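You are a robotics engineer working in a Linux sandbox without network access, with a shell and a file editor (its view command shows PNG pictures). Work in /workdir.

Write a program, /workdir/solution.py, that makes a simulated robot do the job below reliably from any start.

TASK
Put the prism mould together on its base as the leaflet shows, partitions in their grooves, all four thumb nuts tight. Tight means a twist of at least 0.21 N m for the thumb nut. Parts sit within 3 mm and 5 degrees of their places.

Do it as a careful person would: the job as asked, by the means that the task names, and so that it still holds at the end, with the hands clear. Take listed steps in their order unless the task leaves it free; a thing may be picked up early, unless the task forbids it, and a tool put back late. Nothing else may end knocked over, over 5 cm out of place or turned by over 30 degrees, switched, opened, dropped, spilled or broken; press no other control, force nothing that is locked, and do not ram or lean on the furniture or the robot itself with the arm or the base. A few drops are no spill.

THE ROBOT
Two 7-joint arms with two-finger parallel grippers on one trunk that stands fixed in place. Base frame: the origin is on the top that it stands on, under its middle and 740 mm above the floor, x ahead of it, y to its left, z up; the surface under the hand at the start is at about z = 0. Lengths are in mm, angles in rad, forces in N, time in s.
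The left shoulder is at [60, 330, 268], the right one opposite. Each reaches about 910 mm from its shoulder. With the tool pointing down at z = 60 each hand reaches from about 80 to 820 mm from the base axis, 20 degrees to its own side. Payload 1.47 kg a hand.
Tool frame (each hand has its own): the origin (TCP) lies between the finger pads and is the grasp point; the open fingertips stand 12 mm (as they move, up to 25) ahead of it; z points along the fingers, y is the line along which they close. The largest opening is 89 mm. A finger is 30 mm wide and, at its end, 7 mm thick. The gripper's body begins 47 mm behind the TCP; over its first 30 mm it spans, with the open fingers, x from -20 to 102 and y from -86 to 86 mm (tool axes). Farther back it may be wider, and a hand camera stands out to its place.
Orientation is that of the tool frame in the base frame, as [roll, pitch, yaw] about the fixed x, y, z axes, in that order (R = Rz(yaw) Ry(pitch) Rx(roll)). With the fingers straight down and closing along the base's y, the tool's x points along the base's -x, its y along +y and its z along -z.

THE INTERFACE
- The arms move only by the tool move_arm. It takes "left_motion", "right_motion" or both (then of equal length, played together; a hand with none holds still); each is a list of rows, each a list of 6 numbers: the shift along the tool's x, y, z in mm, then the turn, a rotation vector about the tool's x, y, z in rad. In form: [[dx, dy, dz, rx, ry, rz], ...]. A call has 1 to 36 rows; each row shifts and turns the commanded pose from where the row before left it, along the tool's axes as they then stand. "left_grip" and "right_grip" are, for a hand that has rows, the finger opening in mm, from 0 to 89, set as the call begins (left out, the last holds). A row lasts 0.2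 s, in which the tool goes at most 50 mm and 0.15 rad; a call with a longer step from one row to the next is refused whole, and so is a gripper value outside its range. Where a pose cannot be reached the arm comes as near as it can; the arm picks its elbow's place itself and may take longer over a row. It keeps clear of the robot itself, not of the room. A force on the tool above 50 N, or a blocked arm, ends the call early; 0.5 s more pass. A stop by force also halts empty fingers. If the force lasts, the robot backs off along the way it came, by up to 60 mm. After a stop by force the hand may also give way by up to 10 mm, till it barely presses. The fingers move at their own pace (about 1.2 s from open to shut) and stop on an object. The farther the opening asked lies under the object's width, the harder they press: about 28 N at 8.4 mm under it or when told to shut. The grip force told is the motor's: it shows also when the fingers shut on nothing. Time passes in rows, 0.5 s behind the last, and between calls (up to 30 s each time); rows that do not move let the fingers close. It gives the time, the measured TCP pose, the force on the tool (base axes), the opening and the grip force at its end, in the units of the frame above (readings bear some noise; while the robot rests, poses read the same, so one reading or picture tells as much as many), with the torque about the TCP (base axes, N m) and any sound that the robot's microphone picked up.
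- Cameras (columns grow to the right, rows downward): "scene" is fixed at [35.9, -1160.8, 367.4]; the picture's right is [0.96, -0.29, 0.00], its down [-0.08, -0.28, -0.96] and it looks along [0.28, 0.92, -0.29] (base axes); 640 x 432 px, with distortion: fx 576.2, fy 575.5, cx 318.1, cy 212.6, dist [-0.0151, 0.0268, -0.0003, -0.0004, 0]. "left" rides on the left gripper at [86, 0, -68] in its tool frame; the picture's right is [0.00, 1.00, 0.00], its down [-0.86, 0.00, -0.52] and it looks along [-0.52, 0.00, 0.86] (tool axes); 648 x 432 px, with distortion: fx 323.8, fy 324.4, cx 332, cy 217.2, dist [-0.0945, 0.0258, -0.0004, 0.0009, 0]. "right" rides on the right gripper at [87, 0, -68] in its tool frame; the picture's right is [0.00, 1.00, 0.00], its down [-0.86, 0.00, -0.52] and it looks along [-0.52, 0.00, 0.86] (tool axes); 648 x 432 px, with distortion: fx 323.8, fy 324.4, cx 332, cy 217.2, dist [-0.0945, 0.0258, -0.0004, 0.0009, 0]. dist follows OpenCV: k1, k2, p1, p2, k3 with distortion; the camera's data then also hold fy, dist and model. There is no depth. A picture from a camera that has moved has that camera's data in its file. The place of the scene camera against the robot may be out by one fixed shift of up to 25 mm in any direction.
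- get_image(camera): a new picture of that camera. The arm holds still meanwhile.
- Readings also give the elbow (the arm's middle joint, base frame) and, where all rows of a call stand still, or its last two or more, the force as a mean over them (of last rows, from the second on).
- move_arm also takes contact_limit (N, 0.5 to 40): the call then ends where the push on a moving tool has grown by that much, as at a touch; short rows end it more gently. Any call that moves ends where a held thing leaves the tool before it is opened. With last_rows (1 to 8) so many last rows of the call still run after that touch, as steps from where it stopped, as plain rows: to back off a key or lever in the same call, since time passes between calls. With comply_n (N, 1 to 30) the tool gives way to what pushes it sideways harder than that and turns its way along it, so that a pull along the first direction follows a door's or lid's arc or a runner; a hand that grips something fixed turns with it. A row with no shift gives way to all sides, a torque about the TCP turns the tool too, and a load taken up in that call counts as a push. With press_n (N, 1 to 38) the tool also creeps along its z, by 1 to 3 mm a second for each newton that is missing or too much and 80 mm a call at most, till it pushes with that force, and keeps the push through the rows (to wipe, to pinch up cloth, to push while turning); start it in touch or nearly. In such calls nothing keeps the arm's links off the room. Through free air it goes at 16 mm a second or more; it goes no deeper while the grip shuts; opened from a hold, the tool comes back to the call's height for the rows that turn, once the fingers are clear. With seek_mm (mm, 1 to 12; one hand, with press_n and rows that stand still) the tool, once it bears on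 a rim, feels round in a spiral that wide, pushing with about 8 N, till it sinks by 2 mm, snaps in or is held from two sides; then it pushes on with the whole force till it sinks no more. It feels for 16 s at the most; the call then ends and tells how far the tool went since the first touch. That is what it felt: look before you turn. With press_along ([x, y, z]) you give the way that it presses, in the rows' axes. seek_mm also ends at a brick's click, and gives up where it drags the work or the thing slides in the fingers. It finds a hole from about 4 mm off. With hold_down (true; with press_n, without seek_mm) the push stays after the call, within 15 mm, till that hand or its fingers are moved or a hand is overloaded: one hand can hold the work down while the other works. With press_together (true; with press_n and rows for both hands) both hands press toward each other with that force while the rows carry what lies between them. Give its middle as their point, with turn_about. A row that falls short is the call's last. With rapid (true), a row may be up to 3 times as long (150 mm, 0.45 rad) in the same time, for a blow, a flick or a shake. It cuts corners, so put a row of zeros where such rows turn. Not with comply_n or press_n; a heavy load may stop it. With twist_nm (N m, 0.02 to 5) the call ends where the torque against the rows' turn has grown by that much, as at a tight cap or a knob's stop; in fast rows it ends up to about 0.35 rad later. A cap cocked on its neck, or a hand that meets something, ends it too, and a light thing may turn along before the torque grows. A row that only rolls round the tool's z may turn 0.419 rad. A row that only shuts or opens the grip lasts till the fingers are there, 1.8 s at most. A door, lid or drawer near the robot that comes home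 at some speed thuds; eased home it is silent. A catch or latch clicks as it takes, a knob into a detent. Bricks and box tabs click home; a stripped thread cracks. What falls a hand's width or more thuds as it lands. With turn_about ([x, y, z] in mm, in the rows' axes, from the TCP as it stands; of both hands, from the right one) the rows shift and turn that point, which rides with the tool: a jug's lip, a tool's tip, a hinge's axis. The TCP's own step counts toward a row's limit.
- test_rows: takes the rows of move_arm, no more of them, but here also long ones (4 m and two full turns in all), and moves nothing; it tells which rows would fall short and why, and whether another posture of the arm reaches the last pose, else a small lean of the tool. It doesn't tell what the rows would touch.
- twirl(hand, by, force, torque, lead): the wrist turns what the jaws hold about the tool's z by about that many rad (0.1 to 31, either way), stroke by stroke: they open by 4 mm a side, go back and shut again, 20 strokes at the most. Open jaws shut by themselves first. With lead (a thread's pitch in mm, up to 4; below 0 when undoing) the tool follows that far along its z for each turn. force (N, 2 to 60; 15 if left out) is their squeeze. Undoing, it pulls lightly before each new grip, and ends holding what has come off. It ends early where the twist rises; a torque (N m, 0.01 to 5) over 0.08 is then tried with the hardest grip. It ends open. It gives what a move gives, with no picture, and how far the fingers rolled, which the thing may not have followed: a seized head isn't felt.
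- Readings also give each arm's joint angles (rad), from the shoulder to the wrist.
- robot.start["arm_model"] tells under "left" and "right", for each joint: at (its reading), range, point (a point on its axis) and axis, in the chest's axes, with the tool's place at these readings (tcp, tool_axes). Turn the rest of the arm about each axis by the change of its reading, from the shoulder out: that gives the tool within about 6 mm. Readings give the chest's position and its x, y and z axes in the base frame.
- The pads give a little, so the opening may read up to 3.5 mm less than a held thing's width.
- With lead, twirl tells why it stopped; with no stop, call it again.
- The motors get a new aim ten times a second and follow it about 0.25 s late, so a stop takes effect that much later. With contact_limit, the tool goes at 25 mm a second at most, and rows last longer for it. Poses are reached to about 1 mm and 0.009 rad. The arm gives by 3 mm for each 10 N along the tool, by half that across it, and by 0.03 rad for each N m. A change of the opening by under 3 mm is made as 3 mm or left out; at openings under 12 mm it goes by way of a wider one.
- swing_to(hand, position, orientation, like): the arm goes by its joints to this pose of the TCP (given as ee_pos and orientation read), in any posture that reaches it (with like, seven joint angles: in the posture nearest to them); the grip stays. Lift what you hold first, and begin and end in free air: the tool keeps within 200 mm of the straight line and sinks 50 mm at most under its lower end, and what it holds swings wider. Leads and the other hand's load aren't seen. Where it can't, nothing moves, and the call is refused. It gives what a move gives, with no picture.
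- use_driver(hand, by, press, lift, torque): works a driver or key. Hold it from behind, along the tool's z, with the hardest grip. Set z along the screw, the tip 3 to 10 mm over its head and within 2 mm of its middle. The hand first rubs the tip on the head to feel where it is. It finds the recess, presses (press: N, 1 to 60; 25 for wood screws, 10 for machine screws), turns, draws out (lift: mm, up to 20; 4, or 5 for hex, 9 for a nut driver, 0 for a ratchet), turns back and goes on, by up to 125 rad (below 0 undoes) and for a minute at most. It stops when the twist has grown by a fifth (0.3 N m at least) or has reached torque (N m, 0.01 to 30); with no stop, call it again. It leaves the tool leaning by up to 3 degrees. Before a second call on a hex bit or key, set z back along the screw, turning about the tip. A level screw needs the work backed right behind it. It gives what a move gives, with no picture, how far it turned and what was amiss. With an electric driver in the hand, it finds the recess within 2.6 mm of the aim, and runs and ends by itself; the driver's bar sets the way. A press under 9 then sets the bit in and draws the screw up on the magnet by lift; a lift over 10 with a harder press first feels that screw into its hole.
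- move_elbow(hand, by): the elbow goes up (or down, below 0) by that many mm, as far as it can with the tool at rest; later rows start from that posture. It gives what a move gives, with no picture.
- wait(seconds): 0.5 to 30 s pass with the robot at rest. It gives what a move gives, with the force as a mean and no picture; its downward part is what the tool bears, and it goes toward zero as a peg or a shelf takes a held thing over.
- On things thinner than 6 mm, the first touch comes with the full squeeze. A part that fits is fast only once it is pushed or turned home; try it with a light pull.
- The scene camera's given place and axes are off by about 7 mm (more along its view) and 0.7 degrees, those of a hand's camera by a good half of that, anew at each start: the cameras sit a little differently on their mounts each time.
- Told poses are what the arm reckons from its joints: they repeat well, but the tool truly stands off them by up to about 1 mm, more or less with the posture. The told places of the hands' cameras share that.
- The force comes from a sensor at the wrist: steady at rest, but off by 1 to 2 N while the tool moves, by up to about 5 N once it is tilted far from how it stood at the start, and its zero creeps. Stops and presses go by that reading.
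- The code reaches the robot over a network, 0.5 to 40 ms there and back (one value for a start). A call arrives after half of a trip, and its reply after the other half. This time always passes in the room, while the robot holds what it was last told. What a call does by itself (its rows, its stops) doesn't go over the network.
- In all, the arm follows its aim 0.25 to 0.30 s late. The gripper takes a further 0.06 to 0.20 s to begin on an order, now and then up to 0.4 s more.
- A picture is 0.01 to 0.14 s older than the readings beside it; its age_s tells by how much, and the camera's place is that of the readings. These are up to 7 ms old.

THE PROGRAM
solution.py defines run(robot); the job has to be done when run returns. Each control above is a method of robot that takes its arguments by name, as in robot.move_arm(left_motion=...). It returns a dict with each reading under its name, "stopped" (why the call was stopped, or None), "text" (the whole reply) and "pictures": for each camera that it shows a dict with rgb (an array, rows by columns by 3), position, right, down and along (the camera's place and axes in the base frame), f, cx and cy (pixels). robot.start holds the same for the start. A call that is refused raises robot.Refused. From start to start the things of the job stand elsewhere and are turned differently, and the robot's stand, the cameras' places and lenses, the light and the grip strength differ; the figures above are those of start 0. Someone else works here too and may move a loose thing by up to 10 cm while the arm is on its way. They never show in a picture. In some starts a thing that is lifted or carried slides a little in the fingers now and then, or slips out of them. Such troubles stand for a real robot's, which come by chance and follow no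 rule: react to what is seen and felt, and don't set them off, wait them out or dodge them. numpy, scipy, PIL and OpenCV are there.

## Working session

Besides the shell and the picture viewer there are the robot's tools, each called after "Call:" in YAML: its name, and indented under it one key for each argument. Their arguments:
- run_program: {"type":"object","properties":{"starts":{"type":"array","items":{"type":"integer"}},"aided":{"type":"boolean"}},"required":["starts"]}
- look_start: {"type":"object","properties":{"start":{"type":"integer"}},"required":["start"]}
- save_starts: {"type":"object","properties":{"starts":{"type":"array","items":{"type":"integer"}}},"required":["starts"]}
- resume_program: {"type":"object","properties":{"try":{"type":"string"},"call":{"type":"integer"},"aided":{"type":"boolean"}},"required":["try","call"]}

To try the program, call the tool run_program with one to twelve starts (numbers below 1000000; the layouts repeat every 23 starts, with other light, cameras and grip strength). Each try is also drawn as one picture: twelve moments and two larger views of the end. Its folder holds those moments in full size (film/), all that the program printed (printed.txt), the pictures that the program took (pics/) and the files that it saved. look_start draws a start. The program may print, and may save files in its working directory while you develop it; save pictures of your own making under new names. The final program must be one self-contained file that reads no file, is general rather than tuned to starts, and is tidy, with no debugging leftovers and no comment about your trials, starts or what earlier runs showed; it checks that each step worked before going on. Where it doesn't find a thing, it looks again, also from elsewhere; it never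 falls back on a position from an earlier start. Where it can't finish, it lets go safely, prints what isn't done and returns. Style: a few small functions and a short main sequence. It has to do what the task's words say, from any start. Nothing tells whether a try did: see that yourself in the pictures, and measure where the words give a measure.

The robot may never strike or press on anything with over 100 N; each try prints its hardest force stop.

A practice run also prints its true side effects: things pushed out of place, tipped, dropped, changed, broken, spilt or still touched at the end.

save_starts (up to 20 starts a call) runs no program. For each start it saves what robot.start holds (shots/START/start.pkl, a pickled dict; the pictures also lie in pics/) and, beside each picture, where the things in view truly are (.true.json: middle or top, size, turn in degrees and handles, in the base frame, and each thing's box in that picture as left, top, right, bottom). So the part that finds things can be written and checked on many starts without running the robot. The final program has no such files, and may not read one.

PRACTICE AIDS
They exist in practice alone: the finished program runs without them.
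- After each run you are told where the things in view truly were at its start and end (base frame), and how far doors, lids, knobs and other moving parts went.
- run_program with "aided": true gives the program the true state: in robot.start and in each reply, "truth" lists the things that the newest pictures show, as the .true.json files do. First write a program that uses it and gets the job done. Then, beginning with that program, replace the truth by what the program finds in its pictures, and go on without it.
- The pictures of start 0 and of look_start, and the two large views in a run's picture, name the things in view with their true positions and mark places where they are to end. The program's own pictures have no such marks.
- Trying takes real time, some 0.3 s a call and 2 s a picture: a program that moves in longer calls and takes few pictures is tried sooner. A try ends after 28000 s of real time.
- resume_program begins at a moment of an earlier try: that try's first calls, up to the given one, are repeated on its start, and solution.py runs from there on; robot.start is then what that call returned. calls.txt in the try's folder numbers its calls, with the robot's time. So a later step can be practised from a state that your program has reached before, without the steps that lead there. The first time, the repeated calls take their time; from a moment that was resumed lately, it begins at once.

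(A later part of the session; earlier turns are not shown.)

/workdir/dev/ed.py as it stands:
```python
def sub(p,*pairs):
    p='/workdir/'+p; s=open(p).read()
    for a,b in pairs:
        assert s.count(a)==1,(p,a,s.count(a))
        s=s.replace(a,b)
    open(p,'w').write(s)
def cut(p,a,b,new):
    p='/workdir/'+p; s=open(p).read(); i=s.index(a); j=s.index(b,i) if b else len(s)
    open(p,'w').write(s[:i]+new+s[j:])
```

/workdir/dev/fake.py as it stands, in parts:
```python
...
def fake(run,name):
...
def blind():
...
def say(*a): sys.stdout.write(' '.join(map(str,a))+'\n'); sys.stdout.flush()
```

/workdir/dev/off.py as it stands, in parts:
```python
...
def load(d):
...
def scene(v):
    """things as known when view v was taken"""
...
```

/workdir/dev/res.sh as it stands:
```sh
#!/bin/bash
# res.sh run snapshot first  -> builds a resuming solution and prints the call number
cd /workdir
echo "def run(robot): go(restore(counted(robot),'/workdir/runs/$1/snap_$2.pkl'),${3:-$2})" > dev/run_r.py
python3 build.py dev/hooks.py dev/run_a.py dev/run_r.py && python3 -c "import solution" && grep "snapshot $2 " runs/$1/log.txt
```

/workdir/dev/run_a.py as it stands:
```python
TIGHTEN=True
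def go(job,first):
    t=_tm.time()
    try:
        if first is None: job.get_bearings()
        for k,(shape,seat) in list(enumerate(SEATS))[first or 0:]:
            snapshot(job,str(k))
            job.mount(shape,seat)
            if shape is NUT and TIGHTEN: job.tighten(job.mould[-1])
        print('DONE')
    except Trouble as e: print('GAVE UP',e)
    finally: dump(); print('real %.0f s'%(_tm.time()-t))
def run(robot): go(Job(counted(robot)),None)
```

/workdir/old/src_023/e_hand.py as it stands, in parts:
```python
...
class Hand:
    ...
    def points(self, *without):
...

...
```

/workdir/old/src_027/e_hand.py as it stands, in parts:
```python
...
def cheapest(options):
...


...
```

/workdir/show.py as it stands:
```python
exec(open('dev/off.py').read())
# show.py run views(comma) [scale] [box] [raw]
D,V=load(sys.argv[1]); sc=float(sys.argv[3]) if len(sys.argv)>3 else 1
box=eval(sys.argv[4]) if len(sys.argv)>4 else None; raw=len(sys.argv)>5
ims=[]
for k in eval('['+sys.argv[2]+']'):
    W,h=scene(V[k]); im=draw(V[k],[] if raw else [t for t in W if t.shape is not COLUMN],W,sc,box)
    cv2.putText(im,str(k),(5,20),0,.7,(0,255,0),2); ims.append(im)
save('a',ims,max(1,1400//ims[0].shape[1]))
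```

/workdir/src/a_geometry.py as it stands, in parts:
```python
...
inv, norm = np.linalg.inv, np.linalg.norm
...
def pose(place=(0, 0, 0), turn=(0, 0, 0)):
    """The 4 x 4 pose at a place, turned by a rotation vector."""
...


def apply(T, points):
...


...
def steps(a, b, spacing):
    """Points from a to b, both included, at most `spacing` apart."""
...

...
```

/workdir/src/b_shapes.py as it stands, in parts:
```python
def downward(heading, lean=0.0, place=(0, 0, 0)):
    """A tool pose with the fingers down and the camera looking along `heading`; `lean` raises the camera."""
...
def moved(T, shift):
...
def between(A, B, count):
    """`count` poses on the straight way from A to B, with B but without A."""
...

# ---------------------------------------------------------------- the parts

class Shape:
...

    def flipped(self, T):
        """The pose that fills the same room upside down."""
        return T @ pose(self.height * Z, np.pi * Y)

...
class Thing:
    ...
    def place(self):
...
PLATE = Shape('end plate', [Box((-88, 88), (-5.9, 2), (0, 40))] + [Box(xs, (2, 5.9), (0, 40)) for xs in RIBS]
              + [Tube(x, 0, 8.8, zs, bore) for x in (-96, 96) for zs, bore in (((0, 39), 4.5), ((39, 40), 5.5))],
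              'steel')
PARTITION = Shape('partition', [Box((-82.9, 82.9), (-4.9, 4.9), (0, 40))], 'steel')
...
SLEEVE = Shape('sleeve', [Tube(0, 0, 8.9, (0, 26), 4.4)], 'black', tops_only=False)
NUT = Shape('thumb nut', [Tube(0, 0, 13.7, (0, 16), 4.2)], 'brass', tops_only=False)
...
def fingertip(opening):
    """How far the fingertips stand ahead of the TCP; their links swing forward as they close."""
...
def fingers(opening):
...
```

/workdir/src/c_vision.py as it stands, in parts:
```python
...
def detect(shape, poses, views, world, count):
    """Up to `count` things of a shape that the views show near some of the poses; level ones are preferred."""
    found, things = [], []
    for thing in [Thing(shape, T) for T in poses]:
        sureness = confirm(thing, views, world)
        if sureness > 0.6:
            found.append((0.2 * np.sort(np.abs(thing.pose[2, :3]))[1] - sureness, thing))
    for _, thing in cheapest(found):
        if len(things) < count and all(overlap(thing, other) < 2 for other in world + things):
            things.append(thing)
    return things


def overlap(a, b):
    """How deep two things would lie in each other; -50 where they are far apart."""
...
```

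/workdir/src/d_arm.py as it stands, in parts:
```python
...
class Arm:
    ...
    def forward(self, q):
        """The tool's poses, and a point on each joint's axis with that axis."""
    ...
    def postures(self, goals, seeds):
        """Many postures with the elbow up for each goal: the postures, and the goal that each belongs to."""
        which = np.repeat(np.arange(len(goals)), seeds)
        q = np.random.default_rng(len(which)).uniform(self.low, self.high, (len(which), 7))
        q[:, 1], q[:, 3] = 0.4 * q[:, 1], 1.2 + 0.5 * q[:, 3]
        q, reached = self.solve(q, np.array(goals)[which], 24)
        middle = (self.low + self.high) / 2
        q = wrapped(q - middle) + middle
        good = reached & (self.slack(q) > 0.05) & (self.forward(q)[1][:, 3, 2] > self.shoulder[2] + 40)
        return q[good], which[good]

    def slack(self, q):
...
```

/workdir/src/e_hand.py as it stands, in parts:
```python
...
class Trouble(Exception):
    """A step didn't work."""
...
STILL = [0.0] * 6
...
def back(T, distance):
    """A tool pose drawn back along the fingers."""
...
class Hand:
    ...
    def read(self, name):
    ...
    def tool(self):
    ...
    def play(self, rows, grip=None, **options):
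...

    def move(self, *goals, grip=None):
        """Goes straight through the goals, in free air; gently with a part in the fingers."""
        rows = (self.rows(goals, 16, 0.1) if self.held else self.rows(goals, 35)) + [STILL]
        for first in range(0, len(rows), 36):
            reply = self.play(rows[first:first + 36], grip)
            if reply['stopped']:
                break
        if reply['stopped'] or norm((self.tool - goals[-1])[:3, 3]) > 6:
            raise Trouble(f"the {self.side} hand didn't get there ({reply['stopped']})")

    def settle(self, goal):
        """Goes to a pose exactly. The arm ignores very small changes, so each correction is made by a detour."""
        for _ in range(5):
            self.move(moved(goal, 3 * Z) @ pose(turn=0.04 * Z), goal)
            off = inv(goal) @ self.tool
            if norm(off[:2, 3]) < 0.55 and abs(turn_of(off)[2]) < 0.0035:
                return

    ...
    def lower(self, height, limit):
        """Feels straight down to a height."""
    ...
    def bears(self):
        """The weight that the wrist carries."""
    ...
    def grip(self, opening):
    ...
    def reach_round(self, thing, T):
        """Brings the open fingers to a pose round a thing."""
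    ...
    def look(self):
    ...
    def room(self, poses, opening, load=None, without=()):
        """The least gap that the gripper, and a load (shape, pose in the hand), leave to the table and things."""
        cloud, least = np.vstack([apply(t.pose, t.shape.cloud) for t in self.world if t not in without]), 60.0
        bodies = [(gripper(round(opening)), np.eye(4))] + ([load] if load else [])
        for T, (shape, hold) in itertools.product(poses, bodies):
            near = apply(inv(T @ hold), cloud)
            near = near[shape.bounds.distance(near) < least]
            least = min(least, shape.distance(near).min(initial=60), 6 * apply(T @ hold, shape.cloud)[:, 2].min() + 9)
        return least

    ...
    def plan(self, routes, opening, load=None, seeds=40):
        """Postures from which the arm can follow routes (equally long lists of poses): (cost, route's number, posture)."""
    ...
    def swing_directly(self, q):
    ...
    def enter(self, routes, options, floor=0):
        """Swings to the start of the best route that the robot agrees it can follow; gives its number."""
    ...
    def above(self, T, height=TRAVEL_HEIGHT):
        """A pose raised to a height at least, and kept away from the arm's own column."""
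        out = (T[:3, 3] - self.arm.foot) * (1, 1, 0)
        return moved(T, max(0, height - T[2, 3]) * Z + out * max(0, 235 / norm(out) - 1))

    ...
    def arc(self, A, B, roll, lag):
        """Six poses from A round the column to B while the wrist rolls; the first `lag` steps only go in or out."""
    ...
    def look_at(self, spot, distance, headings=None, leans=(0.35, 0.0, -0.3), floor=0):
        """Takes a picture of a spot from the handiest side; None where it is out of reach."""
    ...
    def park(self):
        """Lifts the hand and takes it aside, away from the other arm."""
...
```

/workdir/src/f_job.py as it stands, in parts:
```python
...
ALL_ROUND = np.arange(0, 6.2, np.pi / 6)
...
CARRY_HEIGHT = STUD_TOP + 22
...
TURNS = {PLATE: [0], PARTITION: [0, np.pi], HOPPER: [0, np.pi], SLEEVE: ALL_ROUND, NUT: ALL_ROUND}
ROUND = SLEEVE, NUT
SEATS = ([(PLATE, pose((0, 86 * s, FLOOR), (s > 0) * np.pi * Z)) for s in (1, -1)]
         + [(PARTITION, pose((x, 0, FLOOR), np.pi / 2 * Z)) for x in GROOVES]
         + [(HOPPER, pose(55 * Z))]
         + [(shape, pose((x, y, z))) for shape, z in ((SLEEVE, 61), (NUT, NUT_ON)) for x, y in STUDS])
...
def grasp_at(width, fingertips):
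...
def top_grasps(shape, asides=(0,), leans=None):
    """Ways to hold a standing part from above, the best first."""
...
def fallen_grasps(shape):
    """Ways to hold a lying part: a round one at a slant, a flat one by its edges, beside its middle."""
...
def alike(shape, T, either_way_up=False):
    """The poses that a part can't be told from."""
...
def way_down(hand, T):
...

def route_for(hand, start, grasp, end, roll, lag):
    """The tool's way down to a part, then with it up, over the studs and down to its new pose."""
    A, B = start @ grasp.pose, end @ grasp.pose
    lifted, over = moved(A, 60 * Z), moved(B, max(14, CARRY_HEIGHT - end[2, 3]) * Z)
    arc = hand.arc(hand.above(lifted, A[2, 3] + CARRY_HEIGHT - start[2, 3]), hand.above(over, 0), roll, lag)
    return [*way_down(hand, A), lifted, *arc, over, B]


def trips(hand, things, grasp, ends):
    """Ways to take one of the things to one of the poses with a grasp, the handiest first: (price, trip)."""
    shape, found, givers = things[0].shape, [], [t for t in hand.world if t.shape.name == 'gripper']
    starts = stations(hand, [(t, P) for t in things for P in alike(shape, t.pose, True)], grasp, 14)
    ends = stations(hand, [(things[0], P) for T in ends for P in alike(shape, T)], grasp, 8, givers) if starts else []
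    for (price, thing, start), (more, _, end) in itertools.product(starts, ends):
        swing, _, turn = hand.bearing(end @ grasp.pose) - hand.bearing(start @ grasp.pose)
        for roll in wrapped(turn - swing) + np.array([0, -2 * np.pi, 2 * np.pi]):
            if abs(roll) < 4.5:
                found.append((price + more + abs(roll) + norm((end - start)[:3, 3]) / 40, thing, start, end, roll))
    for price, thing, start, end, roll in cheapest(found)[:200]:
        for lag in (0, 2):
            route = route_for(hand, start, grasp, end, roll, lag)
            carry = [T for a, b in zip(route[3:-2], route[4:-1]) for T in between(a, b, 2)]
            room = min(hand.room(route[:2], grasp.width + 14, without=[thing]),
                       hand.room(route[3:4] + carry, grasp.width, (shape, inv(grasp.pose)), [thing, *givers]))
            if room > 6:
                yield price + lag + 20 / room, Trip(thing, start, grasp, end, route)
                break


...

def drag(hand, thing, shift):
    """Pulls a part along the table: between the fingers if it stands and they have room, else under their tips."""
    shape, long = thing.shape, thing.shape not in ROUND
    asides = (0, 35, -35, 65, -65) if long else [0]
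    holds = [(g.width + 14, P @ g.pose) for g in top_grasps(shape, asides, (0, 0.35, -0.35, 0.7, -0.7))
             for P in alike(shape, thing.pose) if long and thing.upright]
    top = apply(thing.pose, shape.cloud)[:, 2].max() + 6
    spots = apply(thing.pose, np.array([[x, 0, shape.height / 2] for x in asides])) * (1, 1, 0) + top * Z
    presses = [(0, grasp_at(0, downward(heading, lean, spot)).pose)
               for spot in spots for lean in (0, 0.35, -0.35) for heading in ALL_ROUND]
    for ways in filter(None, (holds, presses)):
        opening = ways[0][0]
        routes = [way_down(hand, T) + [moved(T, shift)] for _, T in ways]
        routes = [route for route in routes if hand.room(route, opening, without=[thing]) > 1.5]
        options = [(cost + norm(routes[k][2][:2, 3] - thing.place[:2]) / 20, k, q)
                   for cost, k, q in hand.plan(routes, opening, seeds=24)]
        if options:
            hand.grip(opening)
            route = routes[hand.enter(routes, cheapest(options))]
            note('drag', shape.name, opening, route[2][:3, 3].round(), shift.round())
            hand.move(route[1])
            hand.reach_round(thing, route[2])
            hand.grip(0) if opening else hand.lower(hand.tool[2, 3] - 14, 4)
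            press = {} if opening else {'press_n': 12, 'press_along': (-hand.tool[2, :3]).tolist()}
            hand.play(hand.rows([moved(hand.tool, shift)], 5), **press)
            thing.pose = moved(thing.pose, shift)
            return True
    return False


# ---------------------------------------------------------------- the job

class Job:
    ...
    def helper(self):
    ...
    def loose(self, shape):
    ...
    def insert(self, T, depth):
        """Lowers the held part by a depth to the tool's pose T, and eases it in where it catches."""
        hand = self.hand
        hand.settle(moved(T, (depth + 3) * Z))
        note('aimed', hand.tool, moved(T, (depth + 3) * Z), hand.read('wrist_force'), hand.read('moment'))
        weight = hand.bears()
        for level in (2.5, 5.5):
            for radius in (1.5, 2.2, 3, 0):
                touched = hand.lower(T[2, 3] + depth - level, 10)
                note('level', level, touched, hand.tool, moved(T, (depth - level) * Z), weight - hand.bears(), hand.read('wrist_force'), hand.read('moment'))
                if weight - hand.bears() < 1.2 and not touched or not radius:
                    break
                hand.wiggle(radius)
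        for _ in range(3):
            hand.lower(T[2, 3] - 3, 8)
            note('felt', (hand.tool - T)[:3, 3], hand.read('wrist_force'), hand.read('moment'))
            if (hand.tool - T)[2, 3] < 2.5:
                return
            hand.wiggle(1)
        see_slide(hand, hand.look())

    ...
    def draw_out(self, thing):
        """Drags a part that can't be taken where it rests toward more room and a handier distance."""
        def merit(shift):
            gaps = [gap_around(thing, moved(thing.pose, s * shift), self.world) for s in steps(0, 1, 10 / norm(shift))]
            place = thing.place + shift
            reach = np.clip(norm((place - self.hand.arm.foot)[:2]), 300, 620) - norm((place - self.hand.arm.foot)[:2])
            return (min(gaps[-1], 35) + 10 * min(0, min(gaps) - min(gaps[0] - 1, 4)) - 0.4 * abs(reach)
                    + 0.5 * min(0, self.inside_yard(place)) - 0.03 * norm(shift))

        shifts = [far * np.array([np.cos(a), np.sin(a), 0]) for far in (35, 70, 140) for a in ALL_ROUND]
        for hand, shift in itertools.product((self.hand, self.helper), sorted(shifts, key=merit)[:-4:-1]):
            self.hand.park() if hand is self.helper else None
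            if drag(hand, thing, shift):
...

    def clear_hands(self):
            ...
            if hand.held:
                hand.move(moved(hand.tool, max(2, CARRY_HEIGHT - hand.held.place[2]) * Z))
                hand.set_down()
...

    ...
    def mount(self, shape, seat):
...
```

View /workdir/v/b.png

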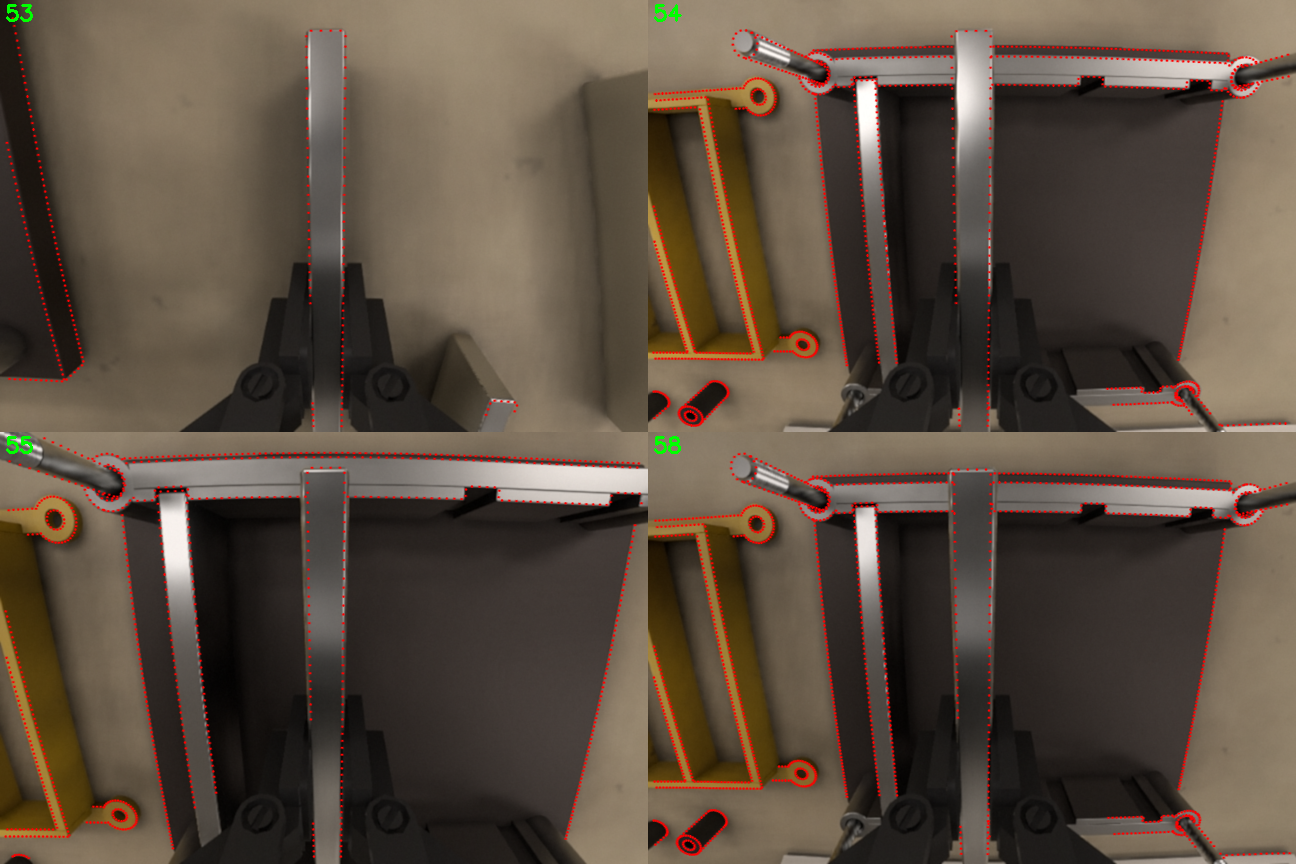

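```bash
cd /workdir; python3 - <<'E'
exec(open('dev/ed.py').read())
cut('src/e_hand.py','    def move(self, *goals','    def settle','''    def move(self, *goals, grip=None):
        """Goes straight through the goals, in free air; gently with a part in the fingers."""
        for way in (goals, goals[-1:]):
            rows = (self.rows(way, 16, 0.1) if self.held else self.rows(way, 35)) + [STILL]
            for first in range(0, len(rows), 36):
                if stopped := self.play(rows[first:first + 36], grip)['stopped']:
                    raise Trouble(f'the {self.side} hand was stopped on its way ({stopped})')
            if norm((self.tool - goals[-1])[:3, 3]) < 4:
                return
        raise Trouble(f"the {self.side} hand didn't get there")

''')
sub('src/c_vision.py',("all(overlap(thing, other) < 2 for other in world + things):","all(overlap(thing, t) < (2 if t.shape is shape else 4) for t in world + things):"))
sub('src/f_job.py',("""    arc = hand.arc(hand.above(lifted, A[2, 3] + CARRY_HEIGHT - start[2, 3]), hand.above(over, 0), roll, lag)
""","""    arc = hand.arc(hand.above(lifted, A[2, 3] + CARRY_HEIGHT - shape.lowest(start)), hand.above(over, 0), roll, lag)
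"""),("def route_for(hand, start, grasp","def route_for(hand, shape, start, grasp"),("route = route_for(hand, start,","route = route_for(hand, shape, start,"),
("""            carry = [T for a, b in zip(route[3:-2], route[4:-1]) for T in between(a, b, 2)]
            room = min(hand.room(route[:2], grasp.width + 14, without=[thing]),
                       hand.room(route[3:4] + carry, grasp.width, (shape, inv(grasp.pose)), [thing, *givers]))
""","""            carry = [T for a, b in zip(route[4:-2], route[5:-1]) for T in between(a, b, 2)]
            room = min(hand.room(route[:2] + route[3:4], grasp.width + 14, without=[thing, *givers]),
                       hand.room(route[4:5] + carry, grasp.width, (shape, inv(grasp.pose)), [thing, *givers]))
"""),
("""        hand.settle(moved(T, (depth + 3) * Z))
        note('aimed', hand.tool, moved(T, (depth + 3) * Z),""","""        hand.settle(moved(T, (depth + 8) * Z))
        note('aimed', hand.tool, moved(T, (depth + 8) * Z),"""),
("for level in (2.5, 5.5):","for level in steps(-3.5, min(11.5, depth - 2.5), 3):"),
("""                note('level', level, touched, hand.tool, moved(T, (depth - level) * Z), weight - hand.bears(), hand.read('wrist_force'), hand.read('moment'))
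                if weight - hand.bears() < 1.2 and not touched or not radius:
                    break
""","""                if weight - hand.bears() < 1.2 and not touched or not radius:
                    break
                note('level', level, touched, hand.tool, moved(T, (depth - level) * Z), weight - hand.bears(), hand.read('wrist_force'), hand.read('moment'))
"""),("hand.lower(T[2, 3] - 3, 8)","hand.lower(T[2, 3] - 7, 8)"),
("hand.move(moved(hand.tool, max(2, CARRY_HEIGHT - hand.held.place[2]) * Z))","hand.move(moved(hand.tool, max(2, CARRY_HEIGHT - hand.held.shape.lowest(hand.held.pose)) * Z))"))
sub('src/b_shapes.py',('''    def flipped(self, T):''','''    def lowest(self, T):
        return apply(T, self.cloud)[:, 2].min()

    def flipped(self, T):'''))
sub('src/e_hand.py',("6 * apply(T @ hold, shape.cloud)[:, 2].min() + 9","6 * shape.lowest(T @ hold) + 9"))
cut('src/f_job.py','def drag(hand','# ------------------------------------------------------'+'---------- the job','''def holds(thing, slant):
    """Ways to take a standing part anywhere along its top: (opening, first pose, pose that stands it upright).

    Fingers that come at a slant tip the part toward the hand, which so reaches farther.
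    """
    grasps = top_grasps(thing.shape, ASIDES, (0, 0.35, -0.35, 0.7, -0.7))
    for grasp, P, angle in itertools.product(grasps, alike(thing.shape, thing.pose), {slant, -slant}):
        T = P @ grasp.pose
        tips = apply(T, fingertip(grasp.width) * Z)
        yield grasp.width + 14 + 22 * slant, pose(tips, angle * P[:3, 0]) @ moved(T, -tips), moved(T, 12 * slant * Z)


def presses(thing):
    """Ways to set the shut fingertips on a part, in the same form."""
    spots = apply(thing.pose, np.array([[x, 0, thing.shape.height / 2] for x in ASIDES[:1 if thing.shape in ROUND else 5]]))
    spots[:, 2] = apply(thing.pose, thing.shape.cloud)[:, 2].max() + 6
    for spot, lean, heading in itertools.product(spots, (0, 0.35, -0.35), ALL_ROUND):
        yield 0, *2 * [grasp_at(0, downward(heading, lean, spot)).pose]


def drag(hand, thing, shift):
    """Pulls a part along the table: between the fingers if it stands and they have room, else under their tips."""
    flat = thing.upright and thing.shape in (PLATE, PARTITION)
    for ways in map(list, [holds(thing, slant) for slant in (0, 0.35, 0.6, 0.8)] if flat else [presses(thing)]):
        opening = ways[0][0]
        routes = [way_down(hand, first) + [moved(last, shift)] for _, first, last in ways]
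        routes = [route for route in routes if hand.room(route, opening, without=[thing]) > 1.5]
        options = [(cost + norm(routes[k][2][:2, 3] - thing.place[:2]) / 20, k, q)
                   for cost, k, q in hand.plan(routes, opening, seeds=24)]
        if options:
            hand.grip(opening)
            route = routes[hand.enter(routes, cheapest(options))]
            note('drag', thing.shape.name, opening, route[2][:3, 3].round(), route[2][:3, 2], shift.round())
            hand.move(route[1])
            hand.reach_round(thing, route[2])
            if flat:
                hand.grip(0)
                note('dragging', hand.opening, hand.read('wrist_force'), hand.look() and '')
                hand.play(hand.rows(route[3:], 5, 0.05))
                note('dragged', hand.opening, hand.read('wrist_force'), hand.look() and '')
                hand.lower(hand.tool[2, 3] - 20, 6)
            else:
                hand.lower(hand.tool[2, 3] - 14, 4)
                hand.play(hand.rows([moved(hand.tool, shift)], 5), press_n=12, press_along=(-hand.tool[2, :3]).tolist())
            thing.pose = moved(thing.pose, shift)
            return True
    return False


''')
sub('src/f_job.py',("ROUND = SLEEVE, NUT\n","ROUND, ASIDES = (SLEEVE, NUT), (0, 35, -35, 65, -65)\n"))
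E
grep -n "snapshot 4" runs/030_start13/log.txt; grep -n "snapshot 2" runs/030_start13/log.txt
cat > t17.py <<'E'
exec(open('dev/fake.py').read())
job,robot=fake(sys.argv[1],sys.argv[2]); blind()
job.hand.swing_directly(job.hand.plan([[downward(0,0,job.base.place+300*Z)]],89)[0][2]); job.helper.park()
n0=note
def note(*a):
    if a[0] in('drag','trip','TROUBLE'): say(*a[:7],'%.0f'%(time.time()-t))
Job.survey=lambda s,*a: s.hand.look_at(s.base.place,440) and []
t=time.time()
for shape,seat in SEATS[int(sys.argv[2]):int(sys.argv[3])]: job.mount(shape,seat)
say('ok',time.time()-t)
E
python3 t17.py 030_start13 2 6
```

```text
99:#### snapshot 4 call 195 clock 330.6
62:#### snapshot 2 call 122 clock 224.9
drag partition 24 [714. -30.  40.] [ 0.02 -0.64 -0.76] [ 0. 70.  0.] 1
trip partition [681.  49.  -3.] [604.  89.  13.] lean -0.29552020666133944 cost 2
trip partition [712.  89.  -3.] [554.  89.  13.] lean -0.29552020666133944 cost 3
drag partition 31.7 [801.  49.  44.] [ 0.34  0.01 -0.94] [-121.   70.    0.] 4
drag partition 24 [688. 119.  45.] [-0.  0. -1.] [ 0. 35.  0.] 6
trip partition [688. 154.  -4.] [504.  89.  13.] lean -0.29552020666133944 cost 7
drag partition 41.6 [839. -41.  38.] [ 0.75  0.12 -0.65] [-121.   70.    0.] 17
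TROUBLE the right hand was stopped on its way (blocked) [250. 590. 400.] 176.89355089515277 None 17
TROUBLE the right hand was stopped on its way (blocked) [250. 590. 400.] 179.5935508951528 None 17
drag partition 31.7 [738.  67.  45.] [ 0.33 -0.11 -0.94] [-35.  61.   0.] 19
trip partition [711. 125.  -2.] [454.  89.  13.] lean -0.29552020666133944 cost 21
ok 20.612686157226562
```

```bash
cd /workdir; python3 - <<'E'
exec(open('dev/ed.py').read())
sub('src/d_arm.py',("""        good = reached & (self.slack(q) > 0.05) & (self.forward(q)[1][:, 3, 2] > self.shoulder[2] + 40)
""","""        _, shoulder, _, elbow, _, wrist, _ = self.forward(q)[1][..., 2].T
        good = reached & (self.slack(q) > 0.05) & (elbow > np.minimum(shoulder, (shoulder + wrist) / 2) + 40)
"""))
E
cat > t18.py <<'E'
exec(open('dev/fake.py').read())
job,robot=fake('030_start13','4'); hand=job.hand
print(hand.arm.points.round(), hand.arm.tool[:3,3].round())
thing=max(job.loose(PARTITION),key=lambda t:t.place[0]); job.world.remove(min(job.loose(PARTITION),key=lambda t:t.place[0]))
for slant in (.6,.8,.95,1.1):
    ways=list(holds(thing,slant)); op=ways[0][0]
    routes=[way_down(hand,a)+[moved(b,np.array([-121,70,0]))] for _,a,b in ways]
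    ok=[r for r in routes if hand.room(r,op,without=[thing])>1.5]
    q,w=hand.arm.postures([r[2] for r in ok],24)
    print(slant,len(routes),len(ok),len(set(w)),len(hand.plan([r[:3] for r in ok],op,seeds=24)),len(hand.plan(ok,op,seeds=24)))
    for k in list(set(w))[:6]: print('   ',ok[k][2][:3,3].round(),ok[k][2][:3,2],'end',norm((ok[k][3][:3,3]-hand.arm.foot)[:2]).round(), q[w==k][0])
E
python3 t18.py
```

```text
[[ 60. 330. 268.]
 [ 60. 330. 268.]
 [-10. 238. 537.]
 [ 39. 245. 553.]
 [379. 333. 534.]
 [379. 333. 534.]
 [451. 356. 437.]] [451. 356. 287.]
0.6 200 99 0 0 0
0.8 200 53 8 34 0
    [851.   0.  39.] [ 0.68 -0.22 -0.7 ] end 736.0 [ 0.5   1.38 -0.22  0.77  0.24  0.21 -1.55]
    [851.   0.  39.] [ 0.68 -0.22 -0.7 ] end 736.0 [ 0.59  1.42 -0.44  0.73  0.64  0.26  1.4 ]
    [871.  62.  39.] [ 0.68 -0.22 -0.7 ] end 736.0 [ 0.08  1.43  0.55  0.73 -1.01  0.32 -1.09]
    [855.   8.  38.] [ 0.53 -0.54 -0.65] end 736.0 [ 0.26  1.43  0.27  0.65  0.48  0.37 -2.23]
    [862.  34.  39.] [ 0.68 -0.22 -0.7 ] end 735.0 [-2.97 -1.4  -2.76  0.74 -0.83  0.28 -1.08]
    [840. -33.  39.] [ 0.68 -0.22 -0.7 ] end 739.0 [ 0.63  1.46 -0.48  0.67  0.57  0.29  1.53]
0.95 200 18 8 32 0
    [849.   1.  36.] [ 0.77 -0.25 -0.58] end 736.0 [-2.47 -1.47  2.63  0.76  1.14  0.08 -2.13]
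    [849.   1.  36.] [ 0.77 -0.25 -0.58] end 736.0 [-2.46 -1.48  2.61  0.75  1.16  0.09  1.01]
    [860.  34.  36.] [ 0.77 -0.25 -0.58] end 735.0 [ 0.26  1.37  0.05  0.83 -0.84 -0.01 -0.8 ]
    [838. -32.  36.] [ 0.77 -0.25 -0.58] end 739.0 [-2.62 -1.39  2.91  0.86 -0.21 -0.03  2.06]
    [860.  34.  36.] [ 0.77 -0.25 -0.58] end 735.0 [ 0.07  1.46  0.58  0.74 -1.55  0.2   2.55]
    [869.  63.  36.] [ 0.77 -0.25 -0.58] end 736.0 [-2.61 -1.41  2.83  0.78  1.17  0.06 -2.39]Traceback (most recent call last):
  File "/workdir/t18.py", line 9, in <module>
    q,w=hand.arm.postures([r[2] for r in ok],24)
        ~~~~~~~~~~~~~~~~~^^^^^^^^^^^^^^^^^^^^^^^
  File "<string>", line 558, in postures
  File "<string>", line 547, in solve
IndexError: too many indices for array: array is 1-dimensional, but 3 were indexed
```

```bash
cd /workdir; python3 - <<'E'
exec(open('dev/ed.py').read())
sub('src/e_hand.py',('''and kept away from the arm's own column."""''','''and kept at a handy distance from the arm's own column."""'''),("out * max(0, 235 / norm(out) - 1))","out * (np.clip(norm(out), 235, 660) / norm(out) - 1))"))
sub('src/f_job.py',("for far in (35, 70, 140)","for far in (35, 70, 140, 220)"))
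E
python3 t17.py 030_start13 2 15
```

```text
drag partition 24 [714. -30.  40.] [ 0.02 -0.64 -0.76] [ 0. 70.  0.] 1
trip partition [681.  49.  -3.] [604.  89.  13.] lean -0.29552020666133944 cost 2
trip partition [712.  89.  -3.] [554.  89.  13.] lean -0.29552020666133944 cost 3
drag partition 31.7 [801.  49.  44.] [ 0.34  0.01 -0.94] [-121.   70.    0.] 4
trip partition [688. 119.  -4.] [504.  89.  13.] lean -0.29552020666133944 cost 5
drag partition 41.6 [851.   0.  39.] [ 0.68 -0.22 -0.7 ] [-110.  191.    0.] 11Traceback (most recent call last):
  File "<string>", line 1370, in advance
  File "<string>", line 1042, in pick
  File "<string>", line 1010, in set_out
OutOfReach: no partition can be reached

During handling of the above exception, another exception occurred:

Traceback (most recent call last):
  File "/workdir/t17.py", line 9, in <module>
    for shape,seat in SEATS[int(sys.argv[2]):int(sys.argv[3])]: job.mount(shape,seat)
                                                                ~~~~~~~~~^^^^^^^^^^^^
  File "<string>", line 1397, in mount
  File "<string>", line 1384, in persist
  File "<string>", line 1395, in step
  File "<string>", line 1375, in advance
  File "<string>", line 1336, in draw_out
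  File "<string>", line 1123, in drag
  File "<string>", line 643, in play
  File "<string>", line 630, in call
  File "<string>", line 29, in move_arm
AssertionError
```

```bash
cd /workdir; sed -i 's/hand.rows(route\[3:\], 5, 0.05)/hand.rows(route[3:], 7, 0.05)/; s/hand.rows(\[moved(hand.tool, shift)\], 5), press_n/hand.rows([moved(hand.tool, shift)], 7), press_n/' src/f_job.py; python3 t17.py 030_start13 2 15; sed -i 's/^TIGHTEN=True/TIGHTEN=True\nLAST=15/; s/\[first or 0:\]/[first or 0:LAST]/' dev/run_a.py; cat dev/run_a.py; bash dev/res.sh 030_start13 4
```

```text
drag partition 24 [714. -30.  40.] [ 0.02 -0.64 -0.76] [ 0. 70.  0.] 1
trip partition [681.  49.  -3.] [604.  89.  13.] lean -0.29552020666133944 cost 2
trip partition [712.  89.  -3.] [554.  89.  13.] lean -0.29552020666133944 cost 3
drag partition 31.7 [801.  49.  44.] [ 0.34  0.01 -0.94] [-121.   70.    0.] 4
trip partition [688. 119.  -4.] [504.  89.  13.] lean -0.29552020666133944 cost 5
drag partition 41.6 [851.   0.  39.] [ 0.68 -0.22 -0.7 ] [-110.  191.    0.] 11
trip partition [758. 185.  -2.] [454.  89.  13.] lean -0.29552020666133944 cost 12
trip hopper [255.  61.  -2.] [529.  89.  53.] lean -0.1494381324735991 cost 13
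trip sleeve [291. -70.  -2.] [433.   3.  59.] lean 1.2246467991473532e-16 cost 16
trip sleeve [247. -77.  -2.] [625.   3.  59.] lean 1.2246467991473532e-16 cost 18
trip sleeve [ 253. -130.   -2.] [625. 175.  59.] lean 1.2246467991473532e-16 cost 22
trip sleeve [ 248. -173.   -2.] [433. 175.  59.] lean 1.2246467991473532e-16 cost 24
trip thumb nut [308. 196.  -2.] [433.   3.  92.] lean 1.2246467991473532e-16 cost 27
trip thumb nut [485. 242.  -2.] [625.   3.  92.] lean 1.2246467991473532e-16 cost 29
trip thumb nut [399. 323.  -2.] [625. 175.  92.] lean 1.2246467991473532e-16 cost 32
trip thumb nut [187. 285.  -2.] [433. 175.  92.] lean -0.19866933079506113 cost 34
ok 34.2156138420105
TIGHTEN=True
LAST=15
def go(job,first):
    t=_tm.time()
    try:
        if first is None: job.get_bearings()
        for k,(shape,seat) in list(enumerate(SEATS))[first or 0:LAST]:
            snapshot(job,str(k))
            job.mount(shape,seat)
            if shape is NUT and TIGHTEN: job.tighten(job.mould[-1])
        print('DONE')
    except Trouble as e: print('GAVE UP',e)
    finally: dump(); print('real %.0f s'%(_tm.time()-t))
def run(robot): go(Job(counted(robot)),None)
#### snapshot 4 call 195 clock 330.6
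```

Call:
resume_program:
  try: "runs/030_start13"
  call: 195

```text
start 13: the program ran to its end; ended at 1374 s after 712 calls; force stops 0; side effects: none; picture: runs/031_start13/film.png
truly, at the start (base frame, mm): grooved end plate middle [725.0, 323.0, 20.0], turned 160.0 degrees; grooved end plate middle [774.0, 214.0, 20.0], turned -17.0 degrees; mould partition middle [868.0, -5.0, 20.0], turned 162.0 degrees; mould partition middle [810.0, 49.0, 20.0], turned -178.0 degrees; mould partition middle [681.0, 49.0, 20.0], turned -179.0 degrees; mould partition middle [713.0, 19.0, 20.0], turned -178.0 degrees; filling hopper middle [255.0, 61.0, 13.0], turned 179.0 degrees; spacer sleeve middle [291.0, -69.0, 13.0], turned -178.0 degrees; spacer sleeve middle [254.0, -130.0, 13.0], turned 175.0 degrees; spacer sleeve middle [249.0, -172.0, 13.0], turned -149.0 degrees; spacer sleeve middle [248.0, -77.0, 13.0], turned 180.0 degrees; thumb nut middle [486.0, 242.0, 8.0], turned -174.0 degrees; thumb nut middle [400.0, 323.0, 8.0], turned 163.0 degrees; thumb nut middle [308.0, 196.0, 8.0], turned -154.0 degrees; thumb nut middle [188.0, 285.0, 8.0], turned 150.0 degrees; leaflet middle [553.0, -170.0, 133.0], turned -177.0 degrees
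truly, at the end (base frame, mm): grooved end plate middle [530.0, 176.0, 35.0], turned 180.0 degrees; grooved end plate middle [531.0, 4.0, 35.0], turned 0.0 degrees; mould partition middle [456.0, 91.0, 35.0], turned -180.0 degrees; mould partition middle [505.0, 89.0, 35.0], turned -180.0 degrees; mould partition middle [605.0, 90.0, 35.0], turned -180.0 degrees; mould partition middle [555.0, 90.0, 35.0], turned -180.0 degrees; filling hopper middle [531.0, 90.0, 68.0], turned 180.0 degrees; spacer sleeve middle [434.0, 3.0, 74.0], turned -177.0 degrees; spacer sleeve middle [626.0, 175.0, 74.0], turned 142.0 degrees; spacer sleeve middle [433.0, 176.0, 74.0], turned -115.0 degrees; spacer sleeve middle [625.0, 4.0, 74.0], turned -148.0 degrees; thumb nut middle [626.0, 4.0, 95.0], turned -179.0 degrees; thumb nut middle [626.0, 176.0, 95.0], turned 160.0 degrees; thumb nut middle [434.0, 4.0, 95.0], turned -163.0 degrees; thumb nut middle [434.0, 176.0, 95.0], turned 145.0 degrees; mould base middle [530.0, 90.0, 51.0], turned 180.0 degrees
DONE
real 2089 s
```

```bash
cd /workdir; grep -v "swing\|unwound" runs/031_start13/log.txt | sed -E "s/\('(lea|hop|sle|thu)', -?[0-9]+, -?[0-9]+\),? ?//g" | uniq | cut -c1-200 | grep -n "drag\|stock\|trip\|level\|felt\|snug\|TROUBLE\|snapshot"; V=$(grep "dragging\|dragged" runs/031_start13/log.txt | sed -E 's/\[v([0-9]+).*/\1/' | tr '\n' ',' | sed 's/,$//'); echo $V; python3 show.py 031_start13 $V 1 None raw
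```

```text
1:#### snapshot 4 call 196 clock 331.4
2:[v-1 c199] drag partition 31.70 [801.  57.  34.] [ 0.33 -0.33 -0.88] [-110.  191.    0.]
3:[v0 c204] dragging 10.10 [-0.5 -1.3 -0.2] 
4:[v1 c206] dragged 10.10 [ 0.4 -0.5 -5.5] 
5:[v6 c226] stock [('par', 701, 241), ('par', 867, -5), ]
6:[v6 c229] trip partition [701. 241.  -3.] [503.  90.  13.] lean -0.30 cost 13.97
13:[v9 c249] felt [-0.12 -0.67 -5.67] [ 0.   0.  -1.8] [-0.02 -0.01  0.  ]
16:#### snapshot 5 call 254 clock 416.5
17:[v10 c258] drag partition 41.60 [851.   0.  39.] [ 0.68 -0.22 -0.7 ] [-110.  191.    0.]
18:[v11 c263] dragging 10.10 [ 0.3 -0.6  0.3] 
19:[v12 c265] dragged 10.10 [-0.2 -0.4 -5.7] 
20:[v17 c285] stock [('par', 759, 185), ]
21:[v17 c289] trip partition [759. 185.  -3.] [454.  89.  13.] lean -0.30 cost 17.69
28:[v20 c306] felt [ 0.01 -0.   -0.36] [-1.2 -0.5 -4.3] [ 0.09 -0.08 -0.11]
31:#### snapshot 6 call 311 clock 505.1
32:[v21 c314] trip hopper [255.  61.  -1.] [530.  90.  53.] lean -0.15 cost 13.96
39:[v24 c332] felt [ 1.06 -0.58  0.59] [-0.2 -0.4 -4. ] [ 0.04 -0.05  0.  ]
42:#### snapshot 7 call 337 clock 538.3
43:[v25 c340] trip sleeve [290. -69.  -2.] [434.   3.  59.] lean 0.00 cost 12.45
50:[v28 c359] felt [ 0.38 -0.06  0.13] [-0.3 -1.   0.4] [ 0.13 -0.06 -0.01]
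53:#### snapshot 8 call 364 clock 572.7
54:[v29 c367] trip sleeve [247. -77.  -2.] [625.   4.  59.] lean 0.00 cost 17.81
61:[v32 c386] felt [ 0.54 -0.23 -0.41] [ 0.1 -0.8  0.2] [ 0.11  0.04 -0.01]
64:#### snapshot 9 call 391 clock 609.2
65:[v33 c395] trip sleeve [ 253. -130.   -3.] [625. 175.  59.] lean 0.00 cost 20.90
72:[v36 c415] felt [ 0.21 -0.34 -0.46] [ 0.4 -0.2  0.4] [ 0.12  0.02 -0.01]
75:#### snapshot 10 call 420 clock 652.2
76:[v37 c424] trip sleeve [ 248. -172.   -2.] [434. 176.  59.] lean 0.00 cost 18.22
83:[v40 c445] felt [-0.41 -0.24 -0.36] [ 0.1 -1.   0.1] [ 0.12 -0.05  0.  ]
86:#### snapshot 11 call 450 clock 691.3
87:[v41 c453] trip thumb nut [307. 196.  -1.] [434.   4.  92.] lean 0.00 cost 12.08
94:[v44 c469] felt [ 0.26 -0.05  1.09] [ 0.  -1.5 -0.5] [ 0.1  -0.03 -0.02]
98:[v46 c563] snug [ 0.    0.26  0.25  0.21  0.17  0.15  0.06 -0.01  0.13  0.04  0.14  0.37]
99:#### snapshot 12 call 566 clock 863.7
100:[v46 c569] trip thumb nut [485. 242.  -2.] [625.   3.  92.] lean 0.00 cost 13.57
107:[v49 c584] felt [-0.25 -0.4   0.71] [-0.6 -0.7 -0.2] [ 0.1  -0.05 -0.02]
111:[v51 c673] snug [0.   0.15 0.19 0.23 0.28 0.27 0.38]
112:#### snapshot 13 call 676 clock 1028.0
113:[v51 c679] trip thumb nut [399. 323.  -2.] [626. 175.  92.] lean 0.00 cost 13.04
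120:[v54 c697] felt [-0.05 -0.59  0.08] [-0.7 -0.3 -0.2] [ 0.05 -0.05 -0.03]
124:[v56 c783] snug [0.   0.21 0.31 0.35]
125:#### snapshot 14 call 786 clock 1192.9
127:[v56 c792] trip thumb nut [187. 285.  -2.] [434. 175.  92.] lean 0.20 cost 18.95
134:[v59 c808] felt [-0.8   0.03  0.96] [-1.  -0.3 -0.1] [ 0.14 -0.1  -0.05]
138:[v61 c904] snug [0.   0.15 0.11 0.03 0.02 0.17 0.25 0.3  0.35]
0,1,11,12
```

View /workdir/v/a.png

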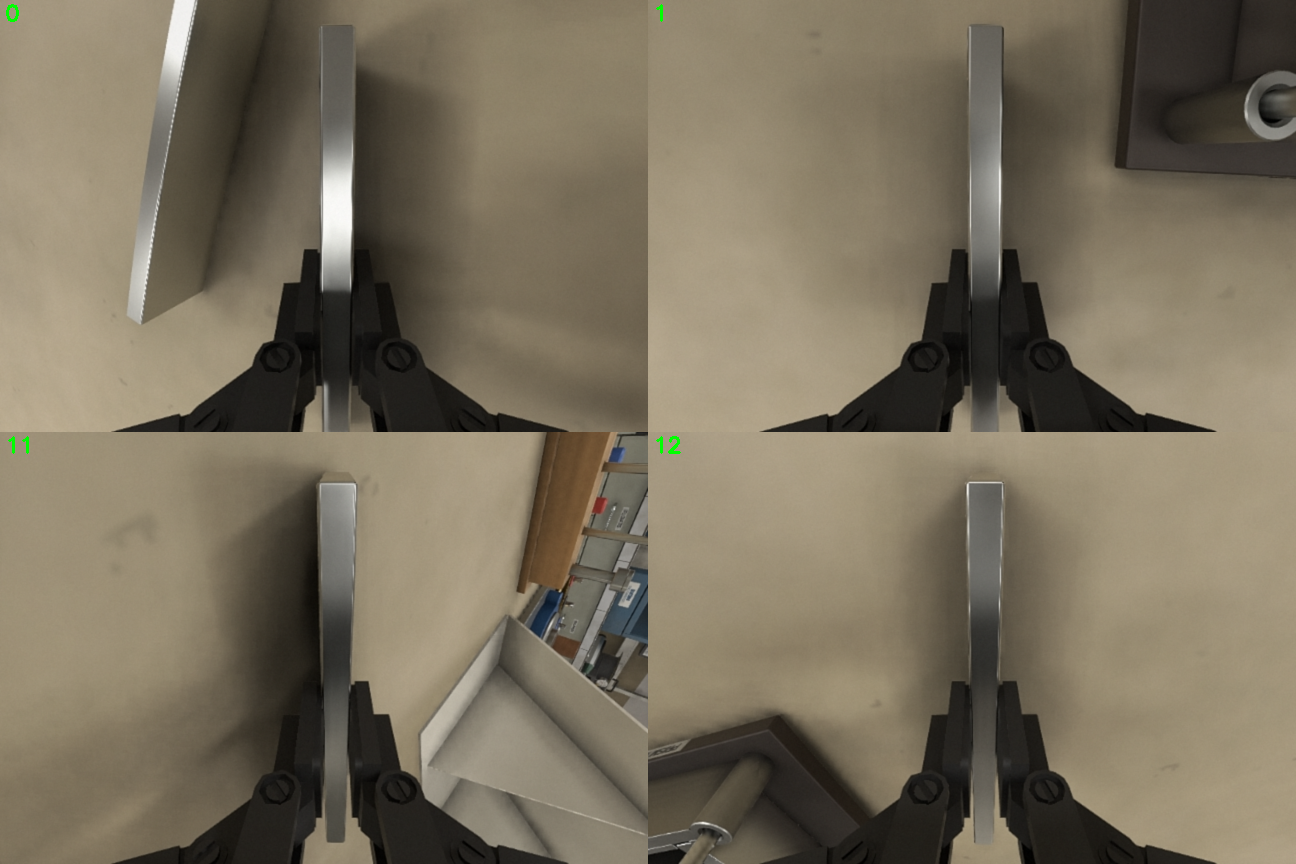

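```bash
cd /workdir; cat > t19.py <<'E'
exec(open('dev/fake.py').read())
run,snap,view=sys.argv[1:4]
job,robot=fake(run,snap); D,V=load(run); W,_=scene(V[int(view)]); n=len(job.mould)
old=[t.place for t in job.mould]
job.world[:]=W; job.mould=[min((t for t in W if t.shape is m.shape),key=lambda t:norm(t.place-m.place)) for m in job.mould]; job.base=job.mould[0]
blind(); hand=job.hand
hand.swing_directly(hand.plan([[downward(0,0,job.base.place+300*Z)]],89)[0][2]); job.helper.park()
for th in W:
    if not th.upright or th.place[2]>10 and th not in job.mould:
        say(th.shape.name,th.place,th.pose[:3,0],th.pose[2,:3])
        for g in (fallen_grasps(th.shape) if not th.upright else top_grasps(th.shape)):
            for P in alike(th.shape,th.pose,True):
                T=P@g.pose
                if T[2,2]<-.3: say('  ',T[:3,3].round(),T[:3,0],'room %.1f'%hand.room([T,back(T,30),moved(T,50*Z)],g.width+14,without=[th]),'plans',len(hand.plan([[T]],g.width,seeds=24)))
def note(*a):
    if a[0] in('drag','trip','TROUBLE'): say(*a[:7],'%.0f'%(time.time()-t))
Job.survey=lambda s,*a: s.hand.look_at(s.base.place,440) and []
t=time.time()
job.mount(*SEATS[int(snap)])
say('ok',time.time()-t)
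E
python3 t19.py 030_start1 1 28; python3 t19.py 030_start4 1 55;  python3 t19.py 030_start4 1 44
```

```text
end plate [ 384.58 -313.57   22.27] [-0.94  0.33  0.02] [ 0.02 -1.    0.01]
   [ 359. -326.   39.] [ 0.94 -0.33 -0.02] room -8.5 plans 12
   [ 397. -339.   38.] [-0.94  0.33  0.02] room 0.4 plans 16
   [ 359. -326.   39.] [-0.94  0.33  0.02] room -8.5 plans 13
   [ 397. -339.   38.] [ 0.94 -0.33 -0.02] room 0.4 plans 14
   [ 397. -339.   38.] [ 0.94 -0.33 -0.02] room 0.4 plans 14
   [ 359. -326.   39.] [-0.94  0.33  0.02] room -8.5 plans 13
   [ 397. -339.   38.] [-0.94  0.33  0.02] room 0.4 plans 16
   [ 359. -326.   39.] [ 0.94 -0.33 -0.02] room -8.5 plans 12
drag end plate 0 [ 378. -332.   63.] [ 0.  0. -1.] [ 0. 35.  0.] 3
trip end plate [ 385. -279.   22.] [380. -60. 150.] lean 2.719262146893782e-32 cost 5
trip end plate [380. -60. 150.] [ 215. -100.    0.] lean -0.29552020666133944 cost 7
trip end plate [ 215. -100.   -0.] [ 396. -369.   13.] lean -0.24740395925452283 cost 8
ok 8.194006204605103
end plate [ 332.01 -210.31    8.96] [-1.    0.01 -0.  ] [-0. -1.  0.]
   [ 312. -230.   25.] [ 1.   -0.01  0.  ] room -4.9 plans 12
   [ 352. -231.   25.] [-1.    0.01 -0.  ] room -4.5 plans 13
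   [ 312. -230.   25.] [-1.    0.01 -0.  ] room -4.9 plans 14
   [ 352. -231.   25.] [ 1.   -0.01  0.  ] room -4.5 plans 15
   [ 352. -231.   25.] [ 1.   -0.01  0.  ] room -4.5 plans 15
   [ 312. -230.   25.] [-1.    0.01 -0.  ] room -4.9 plans 14
   [ 352. -231.   25.] [-1.    0.01 -0.  ] room -4.5 plans 13
   [ 312. -230.   25.] [ 1.   -0.01  0.  ] room -4.9 plans 12
drag end plate 0 [ 332. -222.   46.] [-0.   -0.34 -0.94] [35.  0.  0.] 2
drag end plate 0 [ 367. -222.   46.] [-0.   -0.34 -0.94] [-35.   0.   0.] 5
drag end plate 0 [ 332. -222.   46.] [-0.   -0.34 -0.94] [35.  0.  0.] 7
drag end plate 0 [ 367. -222.   46.] [-0.   -0.34 -0.94] [-35.   0.   0.] 10
drag end plate 0 [ 332. -222.   46.] [-0.   -0.34 -0.94] [35.  0.  0.] 12
drag end plate 0 [ 367. -222.   46.] [-0.   -0.34 -0.94] [-35.   0.   0.] 15
drag end plate 0 [ 332. -222.   46.] [-0.   -0.34 -0.94] [35.  0.  0.] 17
drag end plate 0 [ 367. -222.   46.] [-0.   -0.34 -0.94] [-35.   0.   0.] 20
drag end plate 0 [ 332. -222.   46.] [-0.   -0.34 -0.94] [35.  0.  0.] 22
drag end plate 0 [ 367. -222.   46.] [-0.   -0.34 -0.94] [-35.   0.   0.] 25
drag end plate 0 [ 332. -222.   46.] [-0.   -0.34 -0.94] [35.  0.  0.] 28
drag end plate 0 [ 367. -222.   46.] [-0.   -0.34 -0.94] [-35.   0.   0.] 30
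end plate [ 323.1  -255.64   23.72] [ 1.   -0.05 -0.  ] [-0.   -0.93 -0.38]
   [ 344. -232.   31.] [-1.    0.05  0.  ] room -5.2 plans 14
   [ 304. -230.   31.] [ 1.   -0.05 -0.  ] room -3.2 plans 17
   [ 344. -232.   31.] [ 1.   -0.05 -0.  ] room -5.2 plans 14
   [ 304. -230.   31.] [-1.    0.05  0.  ] room -3.2 plans 17
   [ 304. -230.   31.] [-1.    0.05  0.  ] room -3.2 plans 17
   [ 344. -232.   31.] [ 1.   -0.05 -0.  ] room -5.2 plans 14
   [ 304. -230.   31.] [ 1.   -0.05 -0.  ] room -3.2 plans 17
   [ 344. -232.   31.] [-1.    0.05  0.  ] room -5.2 plans 14
drag end plate 0 [ 328. -244.   60.] [-0.17  0.3  -0.94] [35.  0.  0.] 3
drag end plate 0 [ 363. -244.   60.] [-0.17  0.3  -0.94] [-35.   0.   0.] 5
drag end plate 0 [ 328. -244.   60.] [-0.17  0.3  -0.94] [35.  0.  0.] 8
drag end plate 0 [ 363. -244.   60.] [-0.17  0.3  -0.94] [-35.   0.   0.] 10
drag end plate 0 [ 328. -244.   60.] [-0.17  0.3  -0.94] [35.  0.  0.] 13
drag end plate 0 [ 363. -244.   60.] [-0.17  0.3  -0.94] [-35.   0.   0.] 16
drag end plate 0 [ 328. -244.   60.] [-0.17  0.3  -0.94] [35.  0.  0.] 18
drag end plate 0 [ 363. -244.   60.] [-0.17  0.3  -0.94] [-35.   0.   0.] 21
drag end plate 0 [ 328. -244.   60.] [-0.17  0.3  -0.94] [35.  0.  0.] 24
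drag end plate 0 [ 363. -244.   60.] [-0.17  0.3  -0.94] [-35.   0.   0.] 26
drag end plate 0 [ 328. -244.   60.] [-0.17  0.3  -0.94] [35.  0.  0.] 29
drag end plate 0 [ 363. -244.   60.] [-0.17  0.3  -0.94] [-35.   0.   0.] 31Traceback (most recent call last):
  File "/workdir/t19.py", line 19, in <module>
    job.mount(*SEATS[int(snap)])
    ~~~~~~~~~^^^^^^^^^^^^^^^^^^^
  File "<string>", line 1397, in mount
  File "<string>", line 1389, in persist
Trouble: could not put the end plate in its place
Traceback (most recent call last):
  File "/workdir/t19.py", line 19, in <module>
    job.mount(*SEATS[int(snap)])
    ~~~~~~~~~^^^^^^^^^^^^^^^^^^^
  File "<string>", line 1397, in mount
  File "<string>", line 1389, in persist
Trouble: could not put the end plate in its place
```

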